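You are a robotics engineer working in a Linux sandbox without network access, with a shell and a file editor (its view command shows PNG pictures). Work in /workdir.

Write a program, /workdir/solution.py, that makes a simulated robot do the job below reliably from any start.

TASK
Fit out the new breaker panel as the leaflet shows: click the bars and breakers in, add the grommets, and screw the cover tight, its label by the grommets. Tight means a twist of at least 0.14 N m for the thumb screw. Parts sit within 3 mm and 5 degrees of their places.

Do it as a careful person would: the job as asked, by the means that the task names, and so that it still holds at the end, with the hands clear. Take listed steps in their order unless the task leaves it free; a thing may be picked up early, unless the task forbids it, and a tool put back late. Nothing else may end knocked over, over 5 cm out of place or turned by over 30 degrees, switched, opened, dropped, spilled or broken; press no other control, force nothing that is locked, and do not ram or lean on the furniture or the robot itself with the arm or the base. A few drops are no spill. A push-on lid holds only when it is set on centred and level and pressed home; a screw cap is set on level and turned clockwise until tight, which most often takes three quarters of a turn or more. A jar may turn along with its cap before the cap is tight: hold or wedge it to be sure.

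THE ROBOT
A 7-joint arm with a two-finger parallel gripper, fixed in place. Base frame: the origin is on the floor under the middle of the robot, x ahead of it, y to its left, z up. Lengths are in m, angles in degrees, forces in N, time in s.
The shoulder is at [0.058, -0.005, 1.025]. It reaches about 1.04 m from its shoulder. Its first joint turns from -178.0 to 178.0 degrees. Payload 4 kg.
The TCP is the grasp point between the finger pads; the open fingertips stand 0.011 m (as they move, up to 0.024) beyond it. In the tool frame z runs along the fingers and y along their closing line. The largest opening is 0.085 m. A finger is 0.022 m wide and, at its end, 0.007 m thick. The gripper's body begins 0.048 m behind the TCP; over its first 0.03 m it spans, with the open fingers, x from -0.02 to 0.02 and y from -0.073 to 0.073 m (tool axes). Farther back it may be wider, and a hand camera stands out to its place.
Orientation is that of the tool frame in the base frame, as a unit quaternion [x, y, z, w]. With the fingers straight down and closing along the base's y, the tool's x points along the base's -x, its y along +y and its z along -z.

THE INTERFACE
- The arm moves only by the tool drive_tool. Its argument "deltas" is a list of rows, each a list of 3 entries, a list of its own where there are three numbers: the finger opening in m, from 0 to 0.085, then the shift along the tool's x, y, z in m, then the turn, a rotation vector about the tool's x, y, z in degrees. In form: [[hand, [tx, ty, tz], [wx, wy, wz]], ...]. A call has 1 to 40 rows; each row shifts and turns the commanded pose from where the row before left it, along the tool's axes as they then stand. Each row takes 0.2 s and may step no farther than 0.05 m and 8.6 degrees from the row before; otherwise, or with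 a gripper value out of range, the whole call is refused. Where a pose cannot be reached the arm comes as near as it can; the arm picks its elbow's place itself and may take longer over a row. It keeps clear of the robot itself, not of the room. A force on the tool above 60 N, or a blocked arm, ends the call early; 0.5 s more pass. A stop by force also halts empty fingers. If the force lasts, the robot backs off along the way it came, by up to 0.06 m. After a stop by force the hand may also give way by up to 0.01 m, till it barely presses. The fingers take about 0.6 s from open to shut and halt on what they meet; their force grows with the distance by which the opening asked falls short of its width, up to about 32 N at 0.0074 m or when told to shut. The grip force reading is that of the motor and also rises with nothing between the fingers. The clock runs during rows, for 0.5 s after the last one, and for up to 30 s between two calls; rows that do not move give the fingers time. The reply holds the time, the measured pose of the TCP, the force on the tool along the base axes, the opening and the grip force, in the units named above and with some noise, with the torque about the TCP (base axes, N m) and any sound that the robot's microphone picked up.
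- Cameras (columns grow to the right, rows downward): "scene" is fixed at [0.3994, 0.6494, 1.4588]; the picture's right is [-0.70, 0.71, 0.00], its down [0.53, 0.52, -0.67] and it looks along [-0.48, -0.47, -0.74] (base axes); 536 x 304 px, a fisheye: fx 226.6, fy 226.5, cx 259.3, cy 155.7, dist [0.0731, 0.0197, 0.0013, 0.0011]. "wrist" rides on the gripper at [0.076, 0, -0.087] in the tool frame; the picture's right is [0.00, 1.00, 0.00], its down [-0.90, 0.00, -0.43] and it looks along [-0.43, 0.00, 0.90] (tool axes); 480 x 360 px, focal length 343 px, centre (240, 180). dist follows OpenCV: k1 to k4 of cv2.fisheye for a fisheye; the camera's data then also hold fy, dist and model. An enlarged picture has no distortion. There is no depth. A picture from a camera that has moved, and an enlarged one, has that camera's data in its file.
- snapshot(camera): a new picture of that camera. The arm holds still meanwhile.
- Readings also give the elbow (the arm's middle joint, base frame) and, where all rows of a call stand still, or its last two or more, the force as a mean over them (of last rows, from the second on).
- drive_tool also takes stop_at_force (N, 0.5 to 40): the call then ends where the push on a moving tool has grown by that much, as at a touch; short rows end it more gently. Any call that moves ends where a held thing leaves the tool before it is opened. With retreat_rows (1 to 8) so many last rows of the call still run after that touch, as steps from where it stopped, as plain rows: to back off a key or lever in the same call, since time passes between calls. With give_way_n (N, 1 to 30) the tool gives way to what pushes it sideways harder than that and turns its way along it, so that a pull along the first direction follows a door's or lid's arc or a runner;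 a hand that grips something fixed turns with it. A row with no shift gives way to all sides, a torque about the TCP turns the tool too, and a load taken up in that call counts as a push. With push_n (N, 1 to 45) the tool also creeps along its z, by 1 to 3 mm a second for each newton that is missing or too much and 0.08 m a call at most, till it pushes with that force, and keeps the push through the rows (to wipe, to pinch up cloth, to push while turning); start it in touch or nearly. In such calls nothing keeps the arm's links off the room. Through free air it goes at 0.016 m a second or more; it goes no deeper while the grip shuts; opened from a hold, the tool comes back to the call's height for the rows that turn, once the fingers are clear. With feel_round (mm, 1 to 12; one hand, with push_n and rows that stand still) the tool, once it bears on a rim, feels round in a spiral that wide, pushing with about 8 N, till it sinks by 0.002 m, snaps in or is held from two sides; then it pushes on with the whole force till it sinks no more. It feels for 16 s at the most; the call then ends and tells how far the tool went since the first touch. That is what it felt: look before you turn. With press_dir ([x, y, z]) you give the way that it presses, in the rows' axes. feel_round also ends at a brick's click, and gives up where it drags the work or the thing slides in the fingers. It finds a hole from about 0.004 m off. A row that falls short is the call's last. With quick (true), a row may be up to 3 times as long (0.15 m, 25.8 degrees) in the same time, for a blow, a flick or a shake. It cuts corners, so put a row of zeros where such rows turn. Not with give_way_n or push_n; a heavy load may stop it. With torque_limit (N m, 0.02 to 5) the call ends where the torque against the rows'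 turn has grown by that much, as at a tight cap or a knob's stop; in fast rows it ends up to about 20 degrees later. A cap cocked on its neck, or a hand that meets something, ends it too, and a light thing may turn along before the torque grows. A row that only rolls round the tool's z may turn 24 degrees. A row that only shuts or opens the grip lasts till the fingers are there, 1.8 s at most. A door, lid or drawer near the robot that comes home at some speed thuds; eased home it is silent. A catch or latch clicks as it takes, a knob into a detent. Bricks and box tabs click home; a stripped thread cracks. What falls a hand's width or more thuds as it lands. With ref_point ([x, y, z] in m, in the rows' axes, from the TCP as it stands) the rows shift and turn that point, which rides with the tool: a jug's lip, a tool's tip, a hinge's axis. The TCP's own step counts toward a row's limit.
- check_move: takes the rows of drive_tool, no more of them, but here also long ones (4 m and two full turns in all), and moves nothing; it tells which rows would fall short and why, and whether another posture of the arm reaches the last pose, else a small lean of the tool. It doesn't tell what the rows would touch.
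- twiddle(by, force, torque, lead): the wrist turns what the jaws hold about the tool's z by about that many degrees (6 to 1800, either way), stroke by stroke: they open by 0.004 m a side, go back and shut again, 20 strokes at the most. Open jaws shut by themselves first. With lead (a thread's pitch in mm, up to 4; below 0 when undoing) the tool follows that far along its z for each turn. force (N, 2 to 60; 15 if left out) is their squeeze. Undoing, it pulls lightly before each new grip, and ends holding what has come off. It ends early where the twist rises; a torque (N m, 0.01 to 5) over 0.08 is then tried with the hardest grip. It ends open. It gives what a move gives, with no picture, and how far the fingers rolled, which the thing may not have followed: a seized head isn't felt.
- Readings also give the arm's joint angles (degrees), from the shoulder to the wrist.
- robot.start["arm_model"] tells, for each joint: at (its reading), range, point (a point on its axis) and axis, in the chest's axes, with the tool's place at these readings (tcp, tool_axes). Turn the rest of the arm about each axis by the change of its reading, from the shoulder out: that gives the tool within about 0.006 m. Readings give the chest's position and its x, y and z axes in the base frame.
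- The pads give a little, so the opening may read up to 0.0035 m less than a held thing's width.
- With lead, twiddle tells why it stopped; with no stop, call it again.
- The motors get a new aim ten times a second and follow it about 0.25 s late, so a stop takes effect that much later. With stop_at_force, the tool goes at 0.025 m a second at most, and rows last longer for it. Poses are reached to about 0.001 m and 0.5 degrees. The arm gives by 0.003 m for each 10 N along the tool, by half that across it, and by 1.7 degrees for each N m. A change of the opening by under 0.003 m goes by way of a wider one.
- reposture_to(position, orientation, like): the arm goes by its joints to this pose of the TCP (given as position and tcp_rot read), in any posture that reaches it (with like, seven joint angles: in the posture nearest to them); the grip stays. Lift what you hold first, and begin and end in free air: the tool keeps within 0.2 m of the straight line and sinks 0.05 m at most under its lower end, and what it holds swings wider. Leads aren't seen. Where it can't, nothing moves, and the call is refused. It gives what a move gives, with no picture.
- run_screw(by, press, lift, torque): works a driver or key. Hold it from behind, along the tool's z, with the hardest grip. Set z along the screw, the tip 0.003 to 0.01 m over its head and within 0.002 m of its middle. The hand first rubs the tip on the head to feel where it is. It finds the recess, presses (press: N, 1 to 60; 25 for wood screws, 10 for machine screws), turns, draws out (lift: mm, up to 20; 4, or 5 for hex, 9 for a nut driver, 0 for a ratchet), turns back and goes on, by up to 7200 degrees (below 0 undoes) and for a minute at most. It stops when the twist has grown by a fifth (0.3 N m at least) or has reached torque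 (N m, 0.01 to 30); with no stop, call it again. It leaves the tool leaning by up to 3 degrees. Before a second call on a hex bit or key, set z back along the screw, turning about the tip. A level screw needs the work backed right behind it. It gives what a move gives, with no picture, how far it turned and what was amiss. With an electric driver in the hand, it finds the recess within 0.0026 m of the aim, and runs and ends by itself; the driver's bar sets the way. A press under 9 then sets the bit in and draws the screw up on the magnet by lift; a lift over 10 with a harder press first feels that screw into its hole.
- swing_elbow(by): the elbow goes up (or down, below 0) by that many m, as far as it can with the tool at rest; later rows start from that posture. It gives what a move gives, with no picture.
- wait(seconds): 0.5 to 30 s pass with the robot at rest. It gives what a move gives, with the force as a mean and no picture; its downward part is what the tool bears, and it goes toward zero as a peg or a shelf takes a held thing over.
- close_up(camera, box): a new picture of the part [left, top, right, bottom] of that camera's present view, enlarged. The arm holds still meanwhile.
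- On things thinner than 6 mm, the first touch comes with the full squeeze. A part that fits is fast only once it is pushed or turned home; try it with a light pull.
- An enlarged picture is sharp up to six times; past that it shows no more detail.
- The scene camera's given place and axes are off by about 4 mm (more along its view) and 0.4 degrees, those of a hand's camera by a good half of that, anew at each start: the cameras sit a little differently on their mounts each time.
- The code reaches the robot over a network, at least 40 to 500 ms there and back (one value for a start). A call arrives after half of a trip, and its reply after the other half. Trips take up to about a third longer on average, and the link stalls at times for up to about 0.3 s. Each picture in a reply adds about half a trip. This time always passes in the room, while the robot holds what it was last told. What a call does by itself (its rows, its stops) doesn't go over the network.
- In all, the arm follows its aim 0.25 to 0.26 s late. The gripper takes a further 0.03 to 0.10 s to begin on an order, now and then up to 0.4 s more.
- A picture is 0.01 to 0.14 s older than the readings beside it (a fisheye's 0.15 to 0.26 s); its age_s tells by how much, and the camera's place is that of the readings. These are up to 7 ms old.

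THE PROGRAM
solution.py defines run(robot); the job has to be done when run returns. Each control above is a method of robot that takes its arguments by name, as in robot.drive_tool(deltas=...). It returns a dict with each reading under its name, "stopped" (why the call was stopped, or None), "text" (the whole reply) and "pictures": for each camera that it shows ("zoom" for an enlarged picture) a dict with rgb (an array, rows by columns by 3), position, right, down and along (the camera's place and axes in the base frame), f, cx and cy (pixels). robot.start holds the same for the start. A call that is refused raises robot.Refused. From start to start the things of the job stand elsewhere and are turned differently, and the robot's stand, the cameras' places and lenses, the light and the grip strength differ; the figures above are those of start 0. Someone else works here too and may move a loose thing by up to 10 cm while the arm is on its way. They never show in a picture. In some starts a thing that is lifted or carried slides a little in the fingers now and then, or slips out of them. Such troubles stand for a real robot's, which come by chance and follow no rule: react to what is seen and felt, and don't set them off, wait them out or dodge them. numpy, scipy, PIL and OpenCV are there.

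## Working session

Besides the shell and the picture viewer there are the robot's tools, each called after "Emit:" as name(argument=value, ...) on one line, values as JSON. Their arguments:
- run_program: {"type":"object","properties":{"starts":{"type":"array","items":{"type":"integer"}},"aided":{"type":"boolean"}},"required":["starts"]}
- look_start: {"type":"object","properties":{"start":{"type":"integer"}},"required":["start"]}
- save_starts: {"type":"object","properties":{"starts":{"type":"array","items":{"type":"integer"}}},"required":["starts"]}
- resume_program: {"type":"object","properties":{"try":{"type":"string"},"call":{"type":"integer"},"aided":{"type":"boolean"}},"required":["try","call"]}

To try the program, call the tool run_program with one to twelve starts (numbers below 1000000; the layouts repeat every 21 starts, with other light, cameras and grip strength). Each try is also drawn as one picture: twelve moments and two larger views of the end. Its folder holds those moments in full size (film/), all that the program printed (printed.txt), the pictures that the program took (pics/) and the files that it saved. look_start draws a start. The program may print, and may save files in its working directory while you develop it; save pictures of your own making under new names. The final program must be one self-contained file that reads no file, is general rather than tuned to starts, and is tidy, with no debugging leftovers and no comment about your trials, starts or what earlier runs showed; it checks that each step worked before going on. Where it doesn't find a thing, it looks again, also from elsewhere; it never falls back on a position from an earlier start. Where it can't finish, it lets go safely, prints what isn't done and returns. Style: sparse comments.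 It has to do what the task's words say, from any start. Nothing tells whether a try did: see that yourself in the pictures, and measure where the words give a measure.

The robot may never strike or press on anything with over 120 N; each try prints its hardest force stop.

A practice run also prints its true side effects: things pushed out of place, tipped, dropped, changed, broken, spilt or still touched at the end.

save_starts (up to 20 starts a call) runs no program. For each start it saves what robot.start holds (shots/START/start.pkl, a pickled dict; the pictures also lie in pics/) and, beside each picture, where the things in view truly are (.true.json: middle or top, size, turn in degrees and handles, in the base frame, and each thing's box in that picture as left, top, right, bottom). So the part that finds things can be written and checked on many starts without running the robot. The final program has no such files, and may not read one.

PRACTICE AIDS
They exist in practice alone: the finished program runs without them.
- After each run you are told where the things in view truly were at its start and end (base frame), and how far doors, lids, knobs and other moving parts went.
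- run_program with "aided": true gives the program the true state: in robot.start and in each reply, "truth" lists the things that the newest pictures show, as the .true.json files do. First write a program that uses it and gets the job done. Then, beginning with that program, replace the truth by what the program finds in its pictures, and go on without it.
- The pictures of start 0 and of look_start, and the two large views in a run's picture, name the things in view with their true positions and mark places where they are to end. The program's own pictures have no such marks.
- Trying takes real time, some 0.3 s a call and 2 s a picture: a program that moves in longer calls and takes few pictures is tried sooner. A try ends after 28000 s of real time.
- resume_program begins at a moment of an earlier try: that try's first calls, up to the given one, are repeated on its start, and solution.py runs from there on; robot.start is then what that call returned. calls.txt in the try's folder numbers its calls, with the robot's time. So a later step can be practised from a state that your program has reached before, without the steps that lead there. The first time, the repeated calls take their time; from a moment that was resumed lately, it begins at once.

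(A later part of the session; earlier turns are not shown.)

```bash
cd /workdir; cat src/g_job.py; for f in dev/hook.py dev/x2.py dev/fw.py dev/sub.py dev/lg.sh dev/build.sh dev/t11.py dev/t15.py; do echo "#### $f"; cat $f; done
```

```text
# ---------------------------------------------------------------- handling

class Seat:
    """A place in the box (mm): where a part ends, from where it goes in and how hard it is pushed."""

    def __init__(self, shape, x, y, z, entry, push, clicks, aside=0):
        self.shape, self.spot, self.push, self.clicks = shape, np.array([x, y, z]) * MM, push, clicks
        self.entry, self.aside = entry * MM, aside * MM


def leaflet_seats():
    """Bars, breakers from the left and grommets, in the leaflet's order."""
    seats = [Seat(NEUTRAL_BAR, 0, 65, SEAT, 5.5, 10, True), Seat(GROUND_BAR, 0, -65, SEAT, 5.5, 10, True)]
    left = -6 * PITCH
    for shape in (MAIN, DOUBLE, RED_20, BLUE_15, YELLOW_GF, RED_20, RED_20, BLUE_15, YELLOW_GF, BLUE_15):
        width = PITCH * (2 if shape in (MAIN, DOUBLE) else 1)
        seats.append(Seat(shape, left + width / 2, 0, BUS, 6.5, 14, True, 15))
        left += width
    return seats + [Seat(GROMMET, x, -93, NOTCH, RIM - NOTCH, 8, False) for x in (-80, 0, 80)]


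class Fitter(Planner):
    def __init__(self, robot):
        super().__init__(robot)
        self.held = self.hold = self.width = None

    @property
    def held_pose(self):
        return self.arm.pose * self.hold.inverse()

    def opening_for(self, tool, width, world):
        """The widest useful opening that keeps the fingers off the neighbours."""
        rooms = np.array([0.009, 0.006, 0.0045, ROOM])
        tools = Pose.stack([tool])
        gap = np.array([self.room(tools, width, world, room)[0] for room in rooms])
        return min(width + 2 * rooms[np.argmax(gap >= min(gap[-1], 0.004) - 3e-4)], 0.085)

    def inspect(self, thing):
        """Measures the thing anew from where the hand is."""
        shape, view = thing.shape, self.arm.picture()
        seen = self.sight(self.evidence(shape, [view], thing), thing.pose)
        log(' inspect', shape.name, seen.fit, seen.colour, seen.edge, (seen.pose.p - thing.pose.p) / MM, turn_vector(seen.pose.R @ thing.pose.R.T))
        keep(self, 'inspect', view, shape, seen.pose)
        if seen.fit < 0.45 or seen.edge < 0.25 and seen.colour < 0.2:
            thing.lose()
            raise Mishap(f'the {shape.name} is not where it was')
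        if thing.views and self.slack(shape, thing.pose) is FREE:
            seen = self.sight(self.evidence(shape, thing.views + [view], thing), thing.pose)
        thing.pose = seen.pose

    def pick(self, thing, move):
        arm, world = self.arm, self.solids(thing)
        tool = thing.pose * move.hold
        arm.opening = self.opening_for(tool, move.width, world)
        if not self.travel(tool.backed(0.055)):
            raise Mishap(f'there is no way to the {thing.shape.name}')
        self.inspect(thing)
        tool = thing.pose * move.hold
        if self.room(Pose.stack([tool]), move.width, world)[0] < 0:
            raise Mishap(f'the {thing.shape.name} needs another grip')
        arm.opening = opening = self.opening_for(tool, move.width, world)
        arm.aim = arm.pose
        arm.move(tool.backed(0.04), settle=1)
        reached = arm.move(tool, step=0.01, stop_at_force=5) or np.linalg.norm(arm.pose.p - tool.p) < 0.003
        if reached:
            arm.home_in(tool, 0.0008, 2)
            arm.grip(move.width - 0.011)
            arm.hold_still(1)
        log(' grip', reached, arm.width / MM, (arm.pose.p - tool.p) / MM, arm.force)
        if not reached or not -0.004 < arm.width - move.width < 0.0025:
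            self.let_go(opening)
            thing.lose()
            raise Mishap(f'the {thing.shape.name} was missed')
        off = arm.pose.R.T @ (tool.p - arm.pose.p)
        twist = turn_vector(arm.pose.R.T @ tool.R)
        self.hold = move.hold * Pose(off * [1, 0, 1], about(1, twist[1])).inverse()
        self.held, self.width, thing.views = thing, move.width, []

    def let_go(self, opening):
        """Opens the fingers and draws them back."""
        arm = self.arm
        arm.grip(opening)
        self.held = None
        arm.move(arm.aim.backed(0.025), step=0.008, stop_at_force=8)
        arm.move(arm.aim.backed(0.03), step=0.015, settle=2)

    def check_grip(self):
        arm, thing = self.arm, self.held
        if 'left the tool' in arm.stopped or arm.width < self.width - 0.0045:
            thing.pose, self.held = self.held_pose, None
            log(' DROP', thing.shape.name, self.panel.inverse().of(thing.middle) / MM, arm.width)
            thing.lose()
            arm.move(arm.aim.raised(0.06), step=0.02)
            raise Mishap(f'the {thing.shape.name} slipped out of the fingers')

    def carry(self, pose):
        """Takes the held thing to a pose, low and slowly."""
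        arm, thing = self.arm, self.held
        for margin in (0.012, 0.008, 0.004):
            stops = self.way(pose * self.hold, self.load(thing.shape, self.hold, self.width), self.solids(thing), margin, laden=True)
            arrived = stops and arm.move(*stops, step=0.02, settle=2)
            log(' carry', arrived, stops and [q.p[2] - self.table for q in stops], arm.stopped)
            self.check_grip()
            if arrived:
                return
        raise Failure(f'there is no way to carry the {thing.shape.name}')

    def look_in_hand(self):
        """Measures how the thing sits in the fingers, since it may have slid."""
        arm, shape = self.arm, self.held.shape
        arm.hold_still(1)
        self.check_grip()
        view = arm.picture().expect(self.scenery(self.held))
        slack = (0.002, 0.0001, 0.002, 0.002, 0.03, 0.002)
        fits = [align(shape, self.held_pose.raised(-slide), [view], slack, (2, 1.5, 1, 0.5, 0.3, 0.3), arm.pose.R)
                for slide in (0, 0.003, 0.006, 0.009)]
        pose, fit = max(((pose, fit.mean()) for pose, fit in fits), key=lambda fit: fit[1])
        log(' in hand', shape.name, [f[1].mean() for f in fits], arm.pose.R.T @ (pose.of(shape.middle) - self.held_pose.of(shape.middle)) / MM, turn_vector(arm.pose.R.T @ pose.R @ self.held_pose.R.T @ arm.pose.R))
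        keep(self, 'hand', view, shape, self.held_pose)
        if fit > 0.45 and np.linalg.norm(pose.of(shape.middle) - self.held_pose.of(shape.middle)) > 0.0018:
            self.hold = pose.inverse() * arm.pose

    def lower(self, target, force, beyond):
        """Goes straight down till the force is met; gives the height that is left."""
        arm = self.arm
        arm.move(arm.aim.raised(target.p[2] - self.held_pose.p[2] - beyond), step=0.004, stop_at_force=force, settle=1)
        log(' lower', (self.held_pose.p - target.p) @ self.panel.R / MM, arm.force, arm.heard, arm.stopped[:50])
        self.check_grip()
        return self.held_pose.p[2] - target.p[2]

    def hover(self, pose, within=0.0004):
        self.arm.move(pose * self.hold, step=0.008, settle=1)
        self.check_grip()
        self.arm.home_in(pose * self.hold, within)
        self.check_grip()

    def release(self):
        thing, arm = self.held, self.arm
        thing.pose = self.held_pose
        self.let_go(self.opening_for(arm.pose, self.width, self.solids(thing)))

    def set_down(self, target):
        thing = self.held
        self.carry(target.raised(0.012))
        self.look_in_hand()
        self.hover(target.raised(0.005), 0.001)
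        self.lower(target, 2, 0.004)
        self.release()
        thing.pose = thing.shape.levelled(thing.pose, self.table) or thing.pose

    def insert(self, seat, target):
        """Pushes the held part home, trying round about where it lands on an edge."""
        arm, thing = self.arm, self.held
        self.look_in_hand()
        for dx, dy in ((0, 0), (1, 0), (-1, 0), (0, 1), (0, -1), (1, 1), (-1, -1), (1, -1), (-1, 1), (2, 0), (-2, 0)):
            self.hover(target.moved(self.panel.R @ [dx * MM, dy * MM, seat.entry + 0.003]))
            left = self.lower(target, seat.push, 0.008)
            if seat.clicks and 'snap' not in arm.heard and left < 0.0025:
                left = self.lower(target, 2 * seat.push, 0.014)
            if 'snap' in arm.heard or left < (0.0006 if seat.clicks else 0.002):
                self.release()
                thing.pose = target
                return
            arm.move(arm.aim.raised(seat.entry + 0.004 - left), step=0.005)
            self.check_grip()
        raise Failure(f'the {thing.shape.name} does not go in')

    def verify(self, thing):
        shape, view = thing.shape, self.arm.picture()
        seen = Sighting(self.evidence(shape, [view], thing), thing.pose, (0.003,) * 3 + (0.03,) * 3, (3, 2, 1.5, 1, 0.7))
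        keep(self, 'placed', view, shape, thing.pose)
        log(' verify', seen.fit, seen.colour, seen.edge, (seen.pose.of(shape.middle) - thing.middle) @ self.panel.R / MM, turn_vector(seen.pose.R @ thing.pose.R.T) @ self.panel.R)
        off, twist = seen.pose.of(shape.middle) - thing.middle, angle_of(seen.pose.R @ thing.pose.R.T)
        if seen.fit < 0.4 or np.linalg.norm(off) > 0.0028 or twist > 4:
            thing.lose()
            raise Mishap(f'the {shape.name} is not in its place')
        thing.placed = True

    def install(self, seat):
        goal = self.panel * Pose(seat.spot)
        hover = self.panel.R @ [seat.aside, 0, seat.entry + 0.012]
        for _ in range(12):
            for thing in self.lost():
                self.seek(thing)
            loose = [thing for thing in self.things if thing.shape is seat.shape and not thing.placed]
            loose.sort(key=lambda thing: np.linalg.norm(thing.middle - goal.p))
            try:
                for thing in loose:
                    move = self.plan(thing, goal, hover, 47, 0.085 if seat.aside else 0.045)
                    if move:
                        break
                else:
                    raise Failure(f'there is no grip for the {seat.shape.name}')
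                self.pick(thing, move)
                if move.final:
                    self.carry(move.target.moved(hover))
                    self.insert(seat, move.target)
                    self.verify(thing)
                    return
                self.set_down(move.target)
            except Mishap as mishap:
                log('MISHAP', mishap)
        raise Failure(f'the {seat.shape.name} could not be fitted')
#### dev/hook.py


import time, pickle, os, traceback
np.set_printoptions(suppress=True, linewidth=250, precision=2)
LOG=open('log.txt','w'); CLOCK=[0,0.0]; T0=time.process_time()
def fmt(a):
    if isinstance(a,(float,np.floating)): return '%.3g'%a
    if isinstance(a,np.ndarray): return '['+' '.join('%.*f'%(1 if np.abs(a).max()>1.01 else 3,x) for x in a.ravel())+']'
    if isinstance(a,list): return '['+' '.join(map(fmt,a))+']'
    return str(a)
def log(*a): LOG.write('%d %.0f/%.0f '%(CLOCK[0],CLOCK[1],time.process_time()-T0)+' '.join(map(fmt,a))+'\n'); LOG.flush()
def state(s): return dict(panel=(s.panel.p,s.panel.R),table=s.table,mount=(s.arm.mount.p,s.arm.mount.R),tone=s.arm.tone,lens=(s.arm.lens.p,s.arm.lens.R),width=s.arm.width,opening=s.arm.opening,
    arm=(s.arm.shoulder,s.arm.upper,s.arm.fore,s.arm.wrist),tool=(s.arm.pose.p,s.arm.pose.R),things=[(t.shape.name,None if t.pose is None else (t.pose.p,t.pose.R),t.placed) for t in s.things],call=CLOCK[0])
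def keep(s,kind,view,shape,pose):
    with open('keep.pkl','ab') as f: pickle.dump(dict(state(s),kind=kind,shape=shape.name,pose=(pose.p,pose.R)),f)
def checkpoint(s,name):
    s.arm.hold_still(1); pickle.dump(state(s),open(f'state_{name}.pkl','wb')); log('CHECKPOINT',name)
def restore(s,path):
    d=pickle.load(open(path,'rb')); a=s.arm
    s.panel,s.table,a.mount,a.tone,a.opening,s.surveyed=Pose(*d['panel']),d['table'],Pose(*d['mount']),d['tone'],d['opening'],True
    for t,(n,p,placed) in zip(s.things,d['things']): t.pose,t.placed=p and Pose(*p),placed
    CLOCK[0]=d['call']
class Spy:
    def __init__(s,robot,first=None):
        s.robot,s.start,s.Refused=robot,robot.start,robot.Refused
        if first: s.start={**pickle.load(open(first,'rb')),**{k:v for k,v in robot.start.items() if k!='pictures'}}
        else: pickle.dump(dict(robot.start),open('start.pkl','wb'))
    def __getattr__(s,name):
        def call(**k):
            CLOCK[0]+=1; r=getattr(s.robot,name)(**k); CLOCK[1]=r.get('t',CLOCK[1]); s.last=r; return r
        return call
#### dev/x2.py
def run(robot):
    s=Fitter(Spy(robot))
    try:
        s.survey(); checkpoint(s,'survey')
        for k,seat in enumerate(leaflet_seats()):
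            s.install(seat); checkpoint(s,str(k))
        print('done')
    except Exception as e:
        log(traceback.format_exc()); print('failed',e)
#### dev/fw.py
import glob, json, pickle, time, sys
SRC=''.join(open(f).read() for f in sorted(glob.glob('/workdir/src/*.py')))
open('/tmp/src_all.py','w').write(SRC); exec(compile(SRC,'/tmp/src_all.py','exec'))
from PIL import Image
def loadpic(f):
    d=json.load(open(f[:-4]+'.json')); d['rgb']=np.array(Image.open(f).convert('RGB')); return d
def save(im,f='my/m.png'): Image.fromarray(np.asarray(im).astype(np.uint8)).save('/workdir/'+f)
def tile(ims,cols):
    h=max(i.shape[0] for i in ims); w=max(i.shape[1] for i in ims); W=np.zeros((h*((len(ims)+cols-1)//cols),w*cols,3),np.uint8)
    for k,i in enumerate(ims): W[k//cols*h:k//cols*h+i.shape[0],k%cols*w:k%cols*w+i.shape[1]]=i
    return W
class FakeArm:
    def __init__(s): s.mount=Pose(); s.tone=TABLE_TONE; s.width=0.085; s.lens=Pose([0.076,0,-0.0876],np.array([[0,1,0],[-0.9028,0,-0.43],[-0.43,0,0.9028]]).T)
    def view(s,pic,width=0.085):
        if isinstance(pic,str): pic=loadpic(pic)
        s.pose=camera_pose(pic)*s.lens.inverse(); s.width=width; return View(pic,s)
def draw(view,items,k=2,im=None):
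    if im is None: im=cv2.resize(view.rgb,None,fx=k,fy=k,interpolation=cv2.INTER_CUBIC)
    for shape,pose,*c in items:
        rows=view.outline(shape,pose)
        for (u,v) in view.project(pose.of(rows[:,:3]))[0]:
            cv2.circle(im,(int(round((u+.5)*k-.5)),int(round((v+.5)*k-.5))),1 if k>1.5 else 0,c[0] if c else (255,0,255),-1)
    return im
PAL=np.array([(200,160,110),(255,240,190),(130,130,140),(0,0,0),(255,0,0),(0,0,255),(255,255,0),(0,170,0),(255,255,255),(190,130,0),(150,220,255),(255,0,255)],np.uint8)
RUNS=sorted(glob.glob('/workdir/runs/011_start*')+glob.glob('/workdir/runs/012_start*'))
def loadrun(r):
    a=FakeArm(); fs=sorted(glob.glob(r+'/pics/*_wrist.png'))[1:]
    c=pickle.load(open(r+'/cal.pkl','rb')); a.mount=Pose(*c['mount'])
    vs=[a.view(f) for f in fs[-13:]]
    a.tone=np.median([v.tone for v in vs[:6]],0); vs=[a.view(f) for f in fs[-13:]]
    return a,vs,Pose(*c['panel'])
SHAPES={s.name:s for s in list(globals().values()) if isinstance(s,Shape)}
def loaditems(r): return [(SHAPES[n],Pose(p,R)) for n,p,R in pickle.load(open(r+'/items.pkl','rb'))]
np.set_printoptions(suppress=True,linewidth=250,precision=2)
def fmt(a):
    if isinstance(a,(float,np.floating)): return '%.3g'%a
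    if isinstance(a,np.ndarray): return '['+' '.join('%.*f'%(1 if np.abs(a).max()>1.01 else 3,x) for x in a.ravel())+']'
    if isinstance(a,list): return '['+' '.join(map(fmt,a))+']'
    return str(a)
QUIET=[0]
def log(*a):
    if not QUIET[0]: print(*map(fmt,a))
def keep(*a): pass
class Dummy:
    Refused=KeyError
    def __init__(s,n): s.start=pickle.load(open(f'/workdir/shots/{n}/start.pkl','rb'))
def job_of(r):
    n=int(r.split('start')[1])%21; s=Fitter(Dummy(n)); items=loaditems(r); s.panel=items[0][1]; s.table=s.panel.p[2]-0.0004; s.surveyed=True
    for sh,p in items[1:]: next(t for t in s.things if t.shape is sh and t.pose is None).pose=p
    return s
def picfiles(r):
    calls=[l.split() for l in open(r+'/calls.txt') if l.split()[0].isdigit()]
    calls=[int(c[0]) for c in calls if c[3] in ('snapshot','close_up')]
    fs=sorted([f for f in glob.glob(r+'/pics/*.png') if not f.split('/')[-1].startswith('000')],key=lambda f:int(f.split('/')[-1].split('_')[0]))
    return dict(zip(calls[len(calls)-len(fs):],fs))
def keeps(r):
    out=[]; f=open(r+'/keep.pkl','rb'); pf=picfiles(r)
    while True:
        try: d=pickle.load(f)
        except EOFError: return out
        d['run']=r; d['file']=pf.get(d['call']); out.append(d)
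def job_from(d,n=None):
    s=Fitter(Dummy(0)); a=s.arm
    s.panel,s.table,a.mount,a.tone,a.opening,a.width,s.surveyed=Pose(*d['panel']),d['table'],Pose(*d['mount']),d['tone'],d['opening'],d['width'],True
    a.shoulder,a.upper,a.fore,a.wrist=d['arm']; a.lens=Pose(*d['lens']); a.pose=a.aim=Pose(*d['tool'])
    for t,(n,p,placed) in zip(s.things,d['things']): t.pose,t.placed=p and Pose(*p),placed
    return s
def view_of(d,s=None):
    s=s or job_from(d); return View(loadpic(d['file']),s.arm)
def ortho2(view,pose,origin,u,v,ulim,vlim,k=8):
    U,V=np.meshgrid(np.arange(ulim[0],ulim[1],1/k),np.arange(vlim[1],vlim[0],-1/k))
    P=(np.array(origin)+U[...,None]*np.array(u)+V[...,None]*np.array(v))*MM
    px=view.project(pose.of(P.reshape(-1,3)))[0].reshape(U.shape+(2,)).astype(np.float32)
    im=cv2.remap(view.rgb,px,None,cv2.INTER_CUBIC)
    for x in range(int(np.ceil(ulim[0]/5)*5),int(ulim[1]),5):
        cv2.line(im,(int((x-ulim[0])*k),0),(int((x-ulim[0])*k),10 if x%10==0 else 5),(255,0,255))
        if x%10==0: cv2.putText(im,str(x),(int((x-ulim[0])*k)+2,18),0,.35,(255,0,255))
    for y in range(int(np.ceil(vlim[0]/5)*5),int(vlim[1]),5):
        cv2.line(im,(0,int((vlim[1]-y)*k)),(10,int((vlim[1]-y)*k)),(255,0,255)); cv2.putText(im,str(y),(12,int((vlim[1]-y)*k)+3),0,.35,(255,0,255))
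    return im
#### dev/sub.py
import glob
def sub(f,a,b,n=1):
    f=glob.glob('/workdir/src/'+f+'_*.py')[0] if len(f)==1 else f
    s=open(f).read(); assert s.count(a)>=1,(f,a); open(f,'w').write(s.replace(a,b) if n==0 else s.replace(a,b,n))
def cut(f,a,b,new=''):
    f=glob.glob('/workdir/src/'+f+'_*.py')[0] if len(f)==1 else f
    s=open(f).read(); i=s.index(a); j=s.index(b,i+1) if b else len(s); open(f,'w').write(s[:i]+new+s[j:])
#### dev/lg.sh
#!/bin/bash
grep -v " stock\|CHECKP\| carry True\|panel fit\|File \|\^\^\|~~" /workdir/runs/$1/log.txt | sed 's/stopped in row [0-9]*: //; s/; the comm.*//; s/the force on the tool.*/F/; s/ cost / c/; s/0.000115/0/g; s/ breaker//; s/-0\.000/0/g; s/0\.000/0/g; s/\(\.[0-9]\)00/\1/g' | cut -c1-170
#### dev/build.sh
#!/bin/bash
cd /workdir; cat src/*.py dev/hook.py "$@" > solution.py; python3 -c "import ast;ast.parse(open('solution.py').read())" && wc -l solution.py
#### dev/t11.py
from fw import *
for sh in (MAIN,RED_20,GROUND_BAR,GROMMET,SCREW,COVER):
    t=time.time(); g=grips_of(sh); print(sh.name,len(g.cost),time.time()-t)
for i in sys.argv[1:]:
    r=RUNS[int(i)]; s=job_of(r); print(r,s.arm.upper,s.arm.fore,s.arm.wrist)
    for seat in leaflet_seats():
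        t=time.time(); goal=s.panel*Pose(seat.spot); hover = s.panel.R @ [seat.aside, 0, seat.entry + 0.012]
        th=min([t for t in s.things if t.shape is seat.shape and not t.placed],key=lambda t:np.linalg.norm(t.middle-goal.p))
        for k in range(4):
            m=s.plan(th,goal,hover,47,0.085 if seat.aside else 0.045)
            if m is None: print('NONE',th.shape.name); break
            th.pose=m.target
            if m.final: break
        th.pose,th.placed=goal,True
        if time.time()-t>1.5: print('   %.1fs'%(time.time()-t))
#### dev/t15.py
from t14 import *
def fit(s,vs,mode,n=10,T=None):
    a=s.arm; B=EYE; pose=s.panel; raws=[v.raw for v in vs]; mount=a.mount
    outl=[v.outline(PANEL,pose) for v in vs]
    pr=np.r_[0.01,0.01,0.01,1e-6,1e-6,0.1,(0.004,)*3,(0.006,)*3,(0.006 if mode else 1e-7,)*3]**-2.; tot=np.zeros(15); tot[6:12]=np.r_[mount.p,np.radians(turn_vector(mount.R))]
    for reach in (2,2,1.5,1.5,1,1,.7,.7,.5,.5,.5,.5):
        reach*=MM; H=np.diag(pr); g=pr*tot; F=[]; M=[]
        for v,raw,rows in zip(vs,raws,outl):
            if len(rows)<50: continue
            piv=v.tool.p if mode!='cam' else raw.p
            v.raw=Pose(piv+B@(raw.p-piv),B@raw.R)
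            P,N,st,gr=v.match(rows,pose,reach); eye=v.pose; miss=np.sum(N*(P-eye.p),1)
            J=np.c_[N,np.cross(P-pose.p,N),-N@eye.R,-np.cross(P-eye.p,N)@eye.R,-np.cross(P-piv,N)]
            w=st**2/(1+(miss/np.maximum(.7*reach,.6*gr))**2)**2/(gr+.0005)**2
            H=H+J.T*w@J; g=g+J.T@(w*miss); F.append(np.minimum(2.2*st,1)*np.exp(-.5*(miss/(.7*gr+.0004))**2)); M.append((w@miss**2,w.sum()))
        d=-np.linalg.solve(H,g); tot+=d
        pose=Pose(pose.p+d[:3],turn(np.degrees(d[3:6]))@pose.R); a.mount=a.mount*Pose(d[6:9],turn(np.degrees(d[9:12]))); B=turn(np.degrees(d[12:]))@B
    sd=np.sqrt(np.diag(np.linalg.inv(H))); M=np.sum(M,0)
    print(mode,'%.4f rms %.3f'%(np.concatenate(F).mean(),1000*np.sqrt(M[0]/M[1])),(pose.p*1000).round(2),'%.2f'%pose.yaw,a.mount.p*1000,turn_vector(a.mount.R),'B',turn_vector(B),'sd',sd[:2]*1000,np.degrees(sd[12:]))
    a.mount=mount
    for v,raw in zip(vs,raws): v.raw=raw
if __name__=='__main__':
  for r in ('014_start44','014_start1','014_start0','014_start26'):
    s,vs=calviews('/workdir/runs/'+r); print(r); W=s.scenery()
    for v in vs: v.world=W
    for use in (vs[:6],vs[:13]):
      for mode in (None,'tcp','cam'): fit(s,use,mode)
```

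```bash
cd /workdir; dev/lg.sh 014_start26 | head -40; head -c 3000 runs/014_start26/calls.txt; ls runs/014_start26 runs/014_start26/film; dev/lg.sh 014_start0 | awk '$1>=255' | cut -c1-190 | head -70
```

```text
14 34/3 calibrated 0.867 [0.665 0.170 0.741] -45.1 [0.0 1.0 1.2] [0.055 0.010 0.246]
15 38/3 travel stopped fell short
18 42/3 travel stopped fell short
31 90/34 travel stopped fell short
34 94/34 travel stopped fell short
43 109/38 travel stopped fell short
50 119/40 travel stopped fell short
53 124/43 Traceback (most recent call last):
    s.install(seat); checkpoint(s,str(k))
    raise Failure(f'there is no grip for the {seat.shape.name}')
<run_path>.Failure: there is no grip for the neutral bar

1 4.9 s drive_tool
2 7.1 s reposture_to
3 8.4 s drive_tool
4 8.7 s snapshot
5 12.6 s drive_tool
6 12.8 s snapshot
7 16.6 s drive_tool
8 16.8 s snapshot
9 20.9 s drive_tool
10 21.1 s snapshot
11 29.8 s drive_tool
12 30.0 s snapshot
13 33.7 s drive_tool
14 34.0 s snapshot
15 37.9 s drive_tool
16 39.2 s drive_tool
17 39.5 s snapshot
18 41.5 s drive_tool
19 42.9 s drive_tool
20 43.1 s snapshot
21 46.0 s drive_tool
22 46.2 s snapshot
23 48.4 s drive_tool
24 48.6 s snapshot
25 51.3 s drive_tool
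26 51.5 s snapshot
27 53.8 s drive_tool
28 54.0 s snapshot
29 56.9 s drive_tool
30 57.1 s snapshot
31 89.8 s drive_tool
32 91.2 s drive_tool
33 91.4 s snapshot
34 94.0 s drive_tool
35 95.3 s drive_tool
36 95.6 s snapshot
37 98.1 s drive_tool
38 98.3 s snapshot
39 103.3 s drive_tool
40 103.5 s snapshot
41 105.8 s drive_tool
42 106.0 s snapshot
43 108.7 s drive_tool
44 110.1 s drive_tool
45 110.3 s snapshot
46 114.1 s drive_tool
47 114.4 s snapshot
48 116.8 s drive_tool
49 117.1 s snapshot
50 119.4 s drive_tool
51 120.7 s drive_tool
52 121.0 s snapshot
53 123.7 s drive_tool
runs/014_start26:
calls.txt
film
film.png
log.txt
pics
printed.txt
solution.py
start.pkl
state_survey.pkl

runs/014_start26/film:
00_0s.png
01_7s.png
02_21s.png
03_30s.png
04_38s.png
05_49s.png
06_54s.png
07_95s.png
08_103s.png
09_110s.png
10_124s.png
11_124s.png
256 482/110 move red final c2.22 w 0.044 hold [1.2 0.0 73.6] [0.259 0 -0.966] lean 15 15
258 486/111  inspect red 0.821 0.847 0.61 [-0.618 0.713 0] [0 0 0.123]
263 492/111  grip True 44.1 [0.064 -0.602 0.868] [0.5 -0.090 0.220]
266 503/112  in hand red [0.794 0.63 0.451 0.427] [0.359 -0.005 0.002] [-0.001 0.078 0.003]
270 508/112  lower [-0.110 0.855 -0.304] [-6.2 0.3 10.5] snap 
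274 513/113  verify 0.905 0.486 0.658 [-0.297 0.215 -0.539] [-0.383 0.025 -0.206]
275 514/115   no way 3.24 0.044 [-0.9 0.0 73.6] [28.3 40.8 0.0 96.9 6.6 27.7 -17.4] [5.1 71.6 0.0 21.0 11.7 77.9 -51.5] 0.0147 0.799
275 514/119   no way 3.24 0.044 [-0.9 0.0 73.6] [28.3 40.8 0.0 96.9 6.6 27.7 -17.4] [5.1 71.6 0.0 21.0 11.7 77.9 -51.5] 0.0147 0.799
275 514/119 move blue [-425.0 -50.0 -0.4] c4.96 w 0.044 hold [0.0 0.0 71.4] [0 0 -1.0] lean 0 0
277 525/120  inspect blue 0.351 -0.548 0.0749 [0.8 -2.9 0.0] [0 0 -0.545]
277 525/120 MISHAP the blue is not where it was
282 531/122  hunt blue [-303.7 -50.1 8.6] [1.0 0 0] 0.868 0.782 0.56 8.12e+03
282 531/122  hunt blue [-303.6 -50.1 8.6] [1.0 0 0] 0.866 0.784 0.564 8.11e+03
282 531/122  hunt blue [-301.6 -47.3 16.4] [0.949 -0.021 -0.313] 0.639 0.543 0.356 8.32e+03
282 531/122  hunt blue [-303.4 -48.1 13.4] [0.958 -0.056 -0.282] 0.686 0.579 0.354 8.46e+03
282 531/122  hunt blue [-302.2 -45.9 18.0] [-0.946 0.098 -0.310] 0.59 0.509 0.285 8.42e+03
282 531/122  hunt blue [-303.7 -50.2 8.6] [1.0 0 0] 0.86 0.781 0.568 8.12e+03
286 538/125  hunt blue [-303.8 -49.9 8.6] [1.0 0 0] 0.792 0.836 0.514 7.98e+03
286 538/125  hunt blue [-303.8 -49.9 8.6] [1.0 0 0] 0.795 0.835 0.516 7.98e+03
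286 538/125  hunt blue [-291.5 -56.6 8.6] [-1.0 0 0] 0.513 0.5 0.278 7.91e+03
286 538/125  hunt blue [-302.8 -46.5 16.1] [0.948 0.001 -0.319] 0.615 0.656 0.311 8.13e+03
286 538/125  hunt blue [-302.7 -46.3 16.8] [0.940 -0.011 -0.341] 0.607 0.637 0.295 8.12e+03
286 538/125  hunt blue [-302.5 -46.4 16.9] [0.946 -0.031 -0.324] 0.61 0.63 0.293 8.14e+03
286 538/125  hunt blue [-302.5 -45.9 17.9] [0.946 -0.093 -0.311] 0.529 0.622 0.257 8.17e+03
286 538/128 move blue [-466.2 59.0 8.6] c11.4 w 0.044 hold [17.9 0.0 62.8] [-1.0 0 0] lean 0162 0
288 545/128  inspect blue 0.831 0.839 0.481 [0.334 -0.155 0] [0 0 -0.125]
292 550/128  grip True 44 [0.074 -0.485 0.889] [-0.630 0.330 0.570]
295 556/129  in hand blue [0.852 0.852 0.675 0.253] [-0.5 -0.0 1.0] [0.001 0.327 0]
298 559/129  lower [0.979 0.431 0.668] [0.1 -0.4 0.4]  F
301 564/130 move blue final c3.3 w 0.044 hold [-2.0 0.0 74.2] [0.5 0 -0.866] lean 30 30
303 567/130  inspect blue 0.793 0.84 0.548 [0.713 -0.221 0] [0 0 0.016]
309 575/130  grip True 44.2 [0.7 -1.0 0.8] [-0.5 -0.3 1.0]
312 584/132  in hand blue [0.817 0.692 0.397 0.451] [0.168 -0.004 0.321] [0.002 -0.330 -0.001]
318 592/132  lower [0.937 0.673 -0.162] [-0.3 -1.8 7.7] snap 
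322 597/132  verify 0.863 0.62 0.6 [-0.4 0.4 -1.0] [-0.143 -0.038 -0.375]
323 598/135 move yellow [-300.0 0.0 -0.4] c10.4 w 0.076 hold [-10.1 0.0 23.7] [0.866 0 -0.5] lean 30 60
323 598/137 MISHAP there is no way to the yellow
323 598/141 move yellow [-300.0 0.0 -0.4] c10.4 w 0.076 hold [-10.1 0.0 23.7] [0.866 0 -0.5] lean 30 60
323 598/143 MISHAP there is no way to the yellow
323 598/146 move yellow [-300.0 0.0 -0.4] c10.4 w 0.076 hold [-10.1 0.0 23.7] [0.866 0 -0.5] lean 30 60
323 598/148 MISHAP there is no way to the yellow
323 598/150 move yellow [-300.0 0.0 -0.4] c10.4 w 0.076 hold [-10.1 0.0 23.7] [0.866 0 -0.5] lean 30 60
323 598/152 MISHAP there is no way to the yellow
323 598/154 move yellow [-300.0 0.0 -0.4] c10.4 w 0.076 hold [-10.1 0.0 23.7] [0.866 0 -0.5] lean 30 60
323 598/156 MISHAP there is no way to the yellow
323 598/158 move yellow [-300.0 0.0 -0.4] c10.4 w 0.076 hold [-10.1 0.0 23.7] [0.866 0 -0.5] lean 30 60
323 598/159 MISHAP there is no way to the yellow
323 598/161 move yellow [-300.0 0.0 -0.4] c10.4 w 0.076 hold [-10.1 0.0 23.7] [0.866 0 -0.5] lean 30 60
323 598/163 MISHAP there is no way to the yellow
323 598/164 move yellow [-300.0 0.0 -0.4] c10.4 w 0.076 hold [-10.1 0.0 23.7] [0.866 0 -0.5] lean 30 60
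323 598/166 MISHAP there is no way to the yellow
323 598/168 move yellow [-300.0 0.0 -0.4] c10.4 w 0.076 hold [-10.1 0.0 23.7] [0.866 0 -0.5] lean 30 60
323 598/169 MISHAP there is no way to the yellow
323 598/171 move yellow [-300.0 0.0 -0.4] c10.4 w 0.076 hold [-10.1 0.0 23.7] [0.866 0 -0.5] lean 30 60
323 598/173 MISHAP there is no way to the yellow
323 598/175 move yellow [-300.0 0.0 -0.4] c10.4 w 0.076 hold [-10.1 0.0 23.7] [0.866 0 -0.5] lean 30 60
323 598/176 MISHAP there is no way to the yellow
323 598/179 move yellow [-300.0 0.0 -0.4] c10.4 w 0.076 hold [-10.1 0.0 23.7] [0.866 0 -0.5] lean 30 60
323 598/180 MISHAP there is no way to the yellow
323 598/180 Traceback (most recent call last):
    s.install(seat); checkpoint(s,str(k))
    raise Failure(f'the {seat.shape.name} could not be fitted')
<run_path>.Failure: the yellow could not be fitted
```

```bash
cd /workdir; dev/lg.sh 014_start0 | awk '$1<255' | grep -v hunt | cut -c1-150 | grep "move\|DROP\|MISHAP\|carry\|no way\|travel"; ls runs/014_start0/film; cat runs/014_start0/printed.txt | tail -5
```

```text
30 79/35 move neutral bar final c3.13 w 0.012 hold [6.7 0.0 31.9] [-0.259 0 -0.966] lean 15 15
48 108/38 move ground bar final c1.58 w 0.012 hold [0.0 0.0 27.8] [0 0 -1.0] lean 0 0
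68 140/42 move main final c0.472 w 0.044 hold [0.0 0.0 71.4] [0 0 -1.0] lean 0 0
76 157/44  carry False [0.112 0.22 0.145 0.105] the held thing left the tool
76 157/44  DROP main [-243.8 -169.6 124.8] 0.0327
77 159/44 MISHAP the main slipped out of the fingers
86 172/50 move main final c0.519 w 0.044 hold [0.0 0.0 73.4] [0 0 -1.0] lean 0 0
107 207/54 move double final c1.02 w 0.044 hold [0.0 0.0 71.4] [0 0 -1.0] lean 0 0
128 244/59 move red final c1.15 w 0.044 hold [1.2 0.0 73.6] [0.259 0 -0.966] lean 15 15
146 278/64 move blue final c1.48 w 0.044 hold [1.2 0.0 73.6] [0.259 0 -0.966] lean 15 15
168 312/69 move yellow [-250.0 -125.0 -0.4] c4.31 w 0.018 hold [0.0 0.0 62.8] [0 0 -1.0] lean 0 0
184 339/72 move yellow final c1.64 w 0.044 hold [1.2 0.0 73.6] [0.259 0 -0.966] lean 15 15
192 355/73  carry False [0.177 0.177 0.107] the held thing left the tool
192 355/73  DROP yellow [-99.4 -49.1 136.8] 0.0327
193 356/73 MISHAP the yellow slipped out of the fingers
202 368/81   no way 10.8 0.044 [-17.9 0.0 62.8] [24.8 56.8 0.0 68.2 -0.0 55.0 -11.9] [15.6 42.4 0.0 99.9 0.0 37.7 -75.6] 0 0
202 368/83   no way 10.8 0.044 [-17.9 0.0 62.8] [24.8 56.8 0.0 68.2 -0.0 55.0 -11.9] [49.7 53.9 0.0 72.4 0.0 53.7 -49.7] 0 0
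202 368/85   no way 10.8 0.044 [-17.9 0.0 62.8] [24.8 56.8 0.0 68.2 -0.0 55.0 -11.9] [53.5 54.4 0.0 71.2 -0.0 54.4 36.5] 0 0
202 368/87   no way 10.9 0.044 [-17.9 0.0 62.8] [24.8 56.8 0.0 68.2 -0.0 55.0 -11.9] [22.0 42.7 0.0 99.2 -0.0 38.1 68.0] 0 0
202 368/89   no way 10.9 0.044 [-17.9 0.0 62.8] [24.8 56.8 0.0 68.2 -0.0 55.0 -11.9] [15.6 41.2 0.0 102.9 0.0 35.9 -105.6] 0 0
202 368/92   no way 11 0.044 [-17.9 0.0 62.8] [24.8 56.8 0.0 68.2 -0.0 55.0 -11.9] [54.3 53.1 0.0 74.2 -0.0 52.6 65.7] 0 0
202 368/94   no way 11 0.044 [-17.9 0.0 62.8] [24.8 56.8 0.0 68.2 -0.0 55.0 -11.9] [49.1 52.4 0.0 75.8 0.0 51.7 -79.1] 0 0
202 368/96   no way 11.1 0.044 [-17.9 0.0 62.8] [24.8 56.8 0.0 68.2 -0.0 55.0 -11.9] [54.6 51.6 0.0 77.9 -0.0 50.5 95.4] 0 0
202 368/98 move yellow final c1.76 w 0.044 hold [1.2 0.0 73.6] [0.259 0 -0.966] lean 15 15
223 424/102 move red final c2 w 0.044 hold [1.2 0.0 73.6] [0.259 0 -0.966] lean 15 15
240 457/108 move red [-475.0 0.0 -0.4] c4.71 w 0.044 hold [5.0 0.0 73.3] [-0.259 0 -0.966] lean 15 15
00_0s.png
01_28s.png
02_50s.png
03_98s.png
04_129s.png
05_169s.png
06_205s.png
07_258s.png
08_320s.png
09_415s.png
10_502s.png
11_598s.png
failed the yellow breaker could not be fitted
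```

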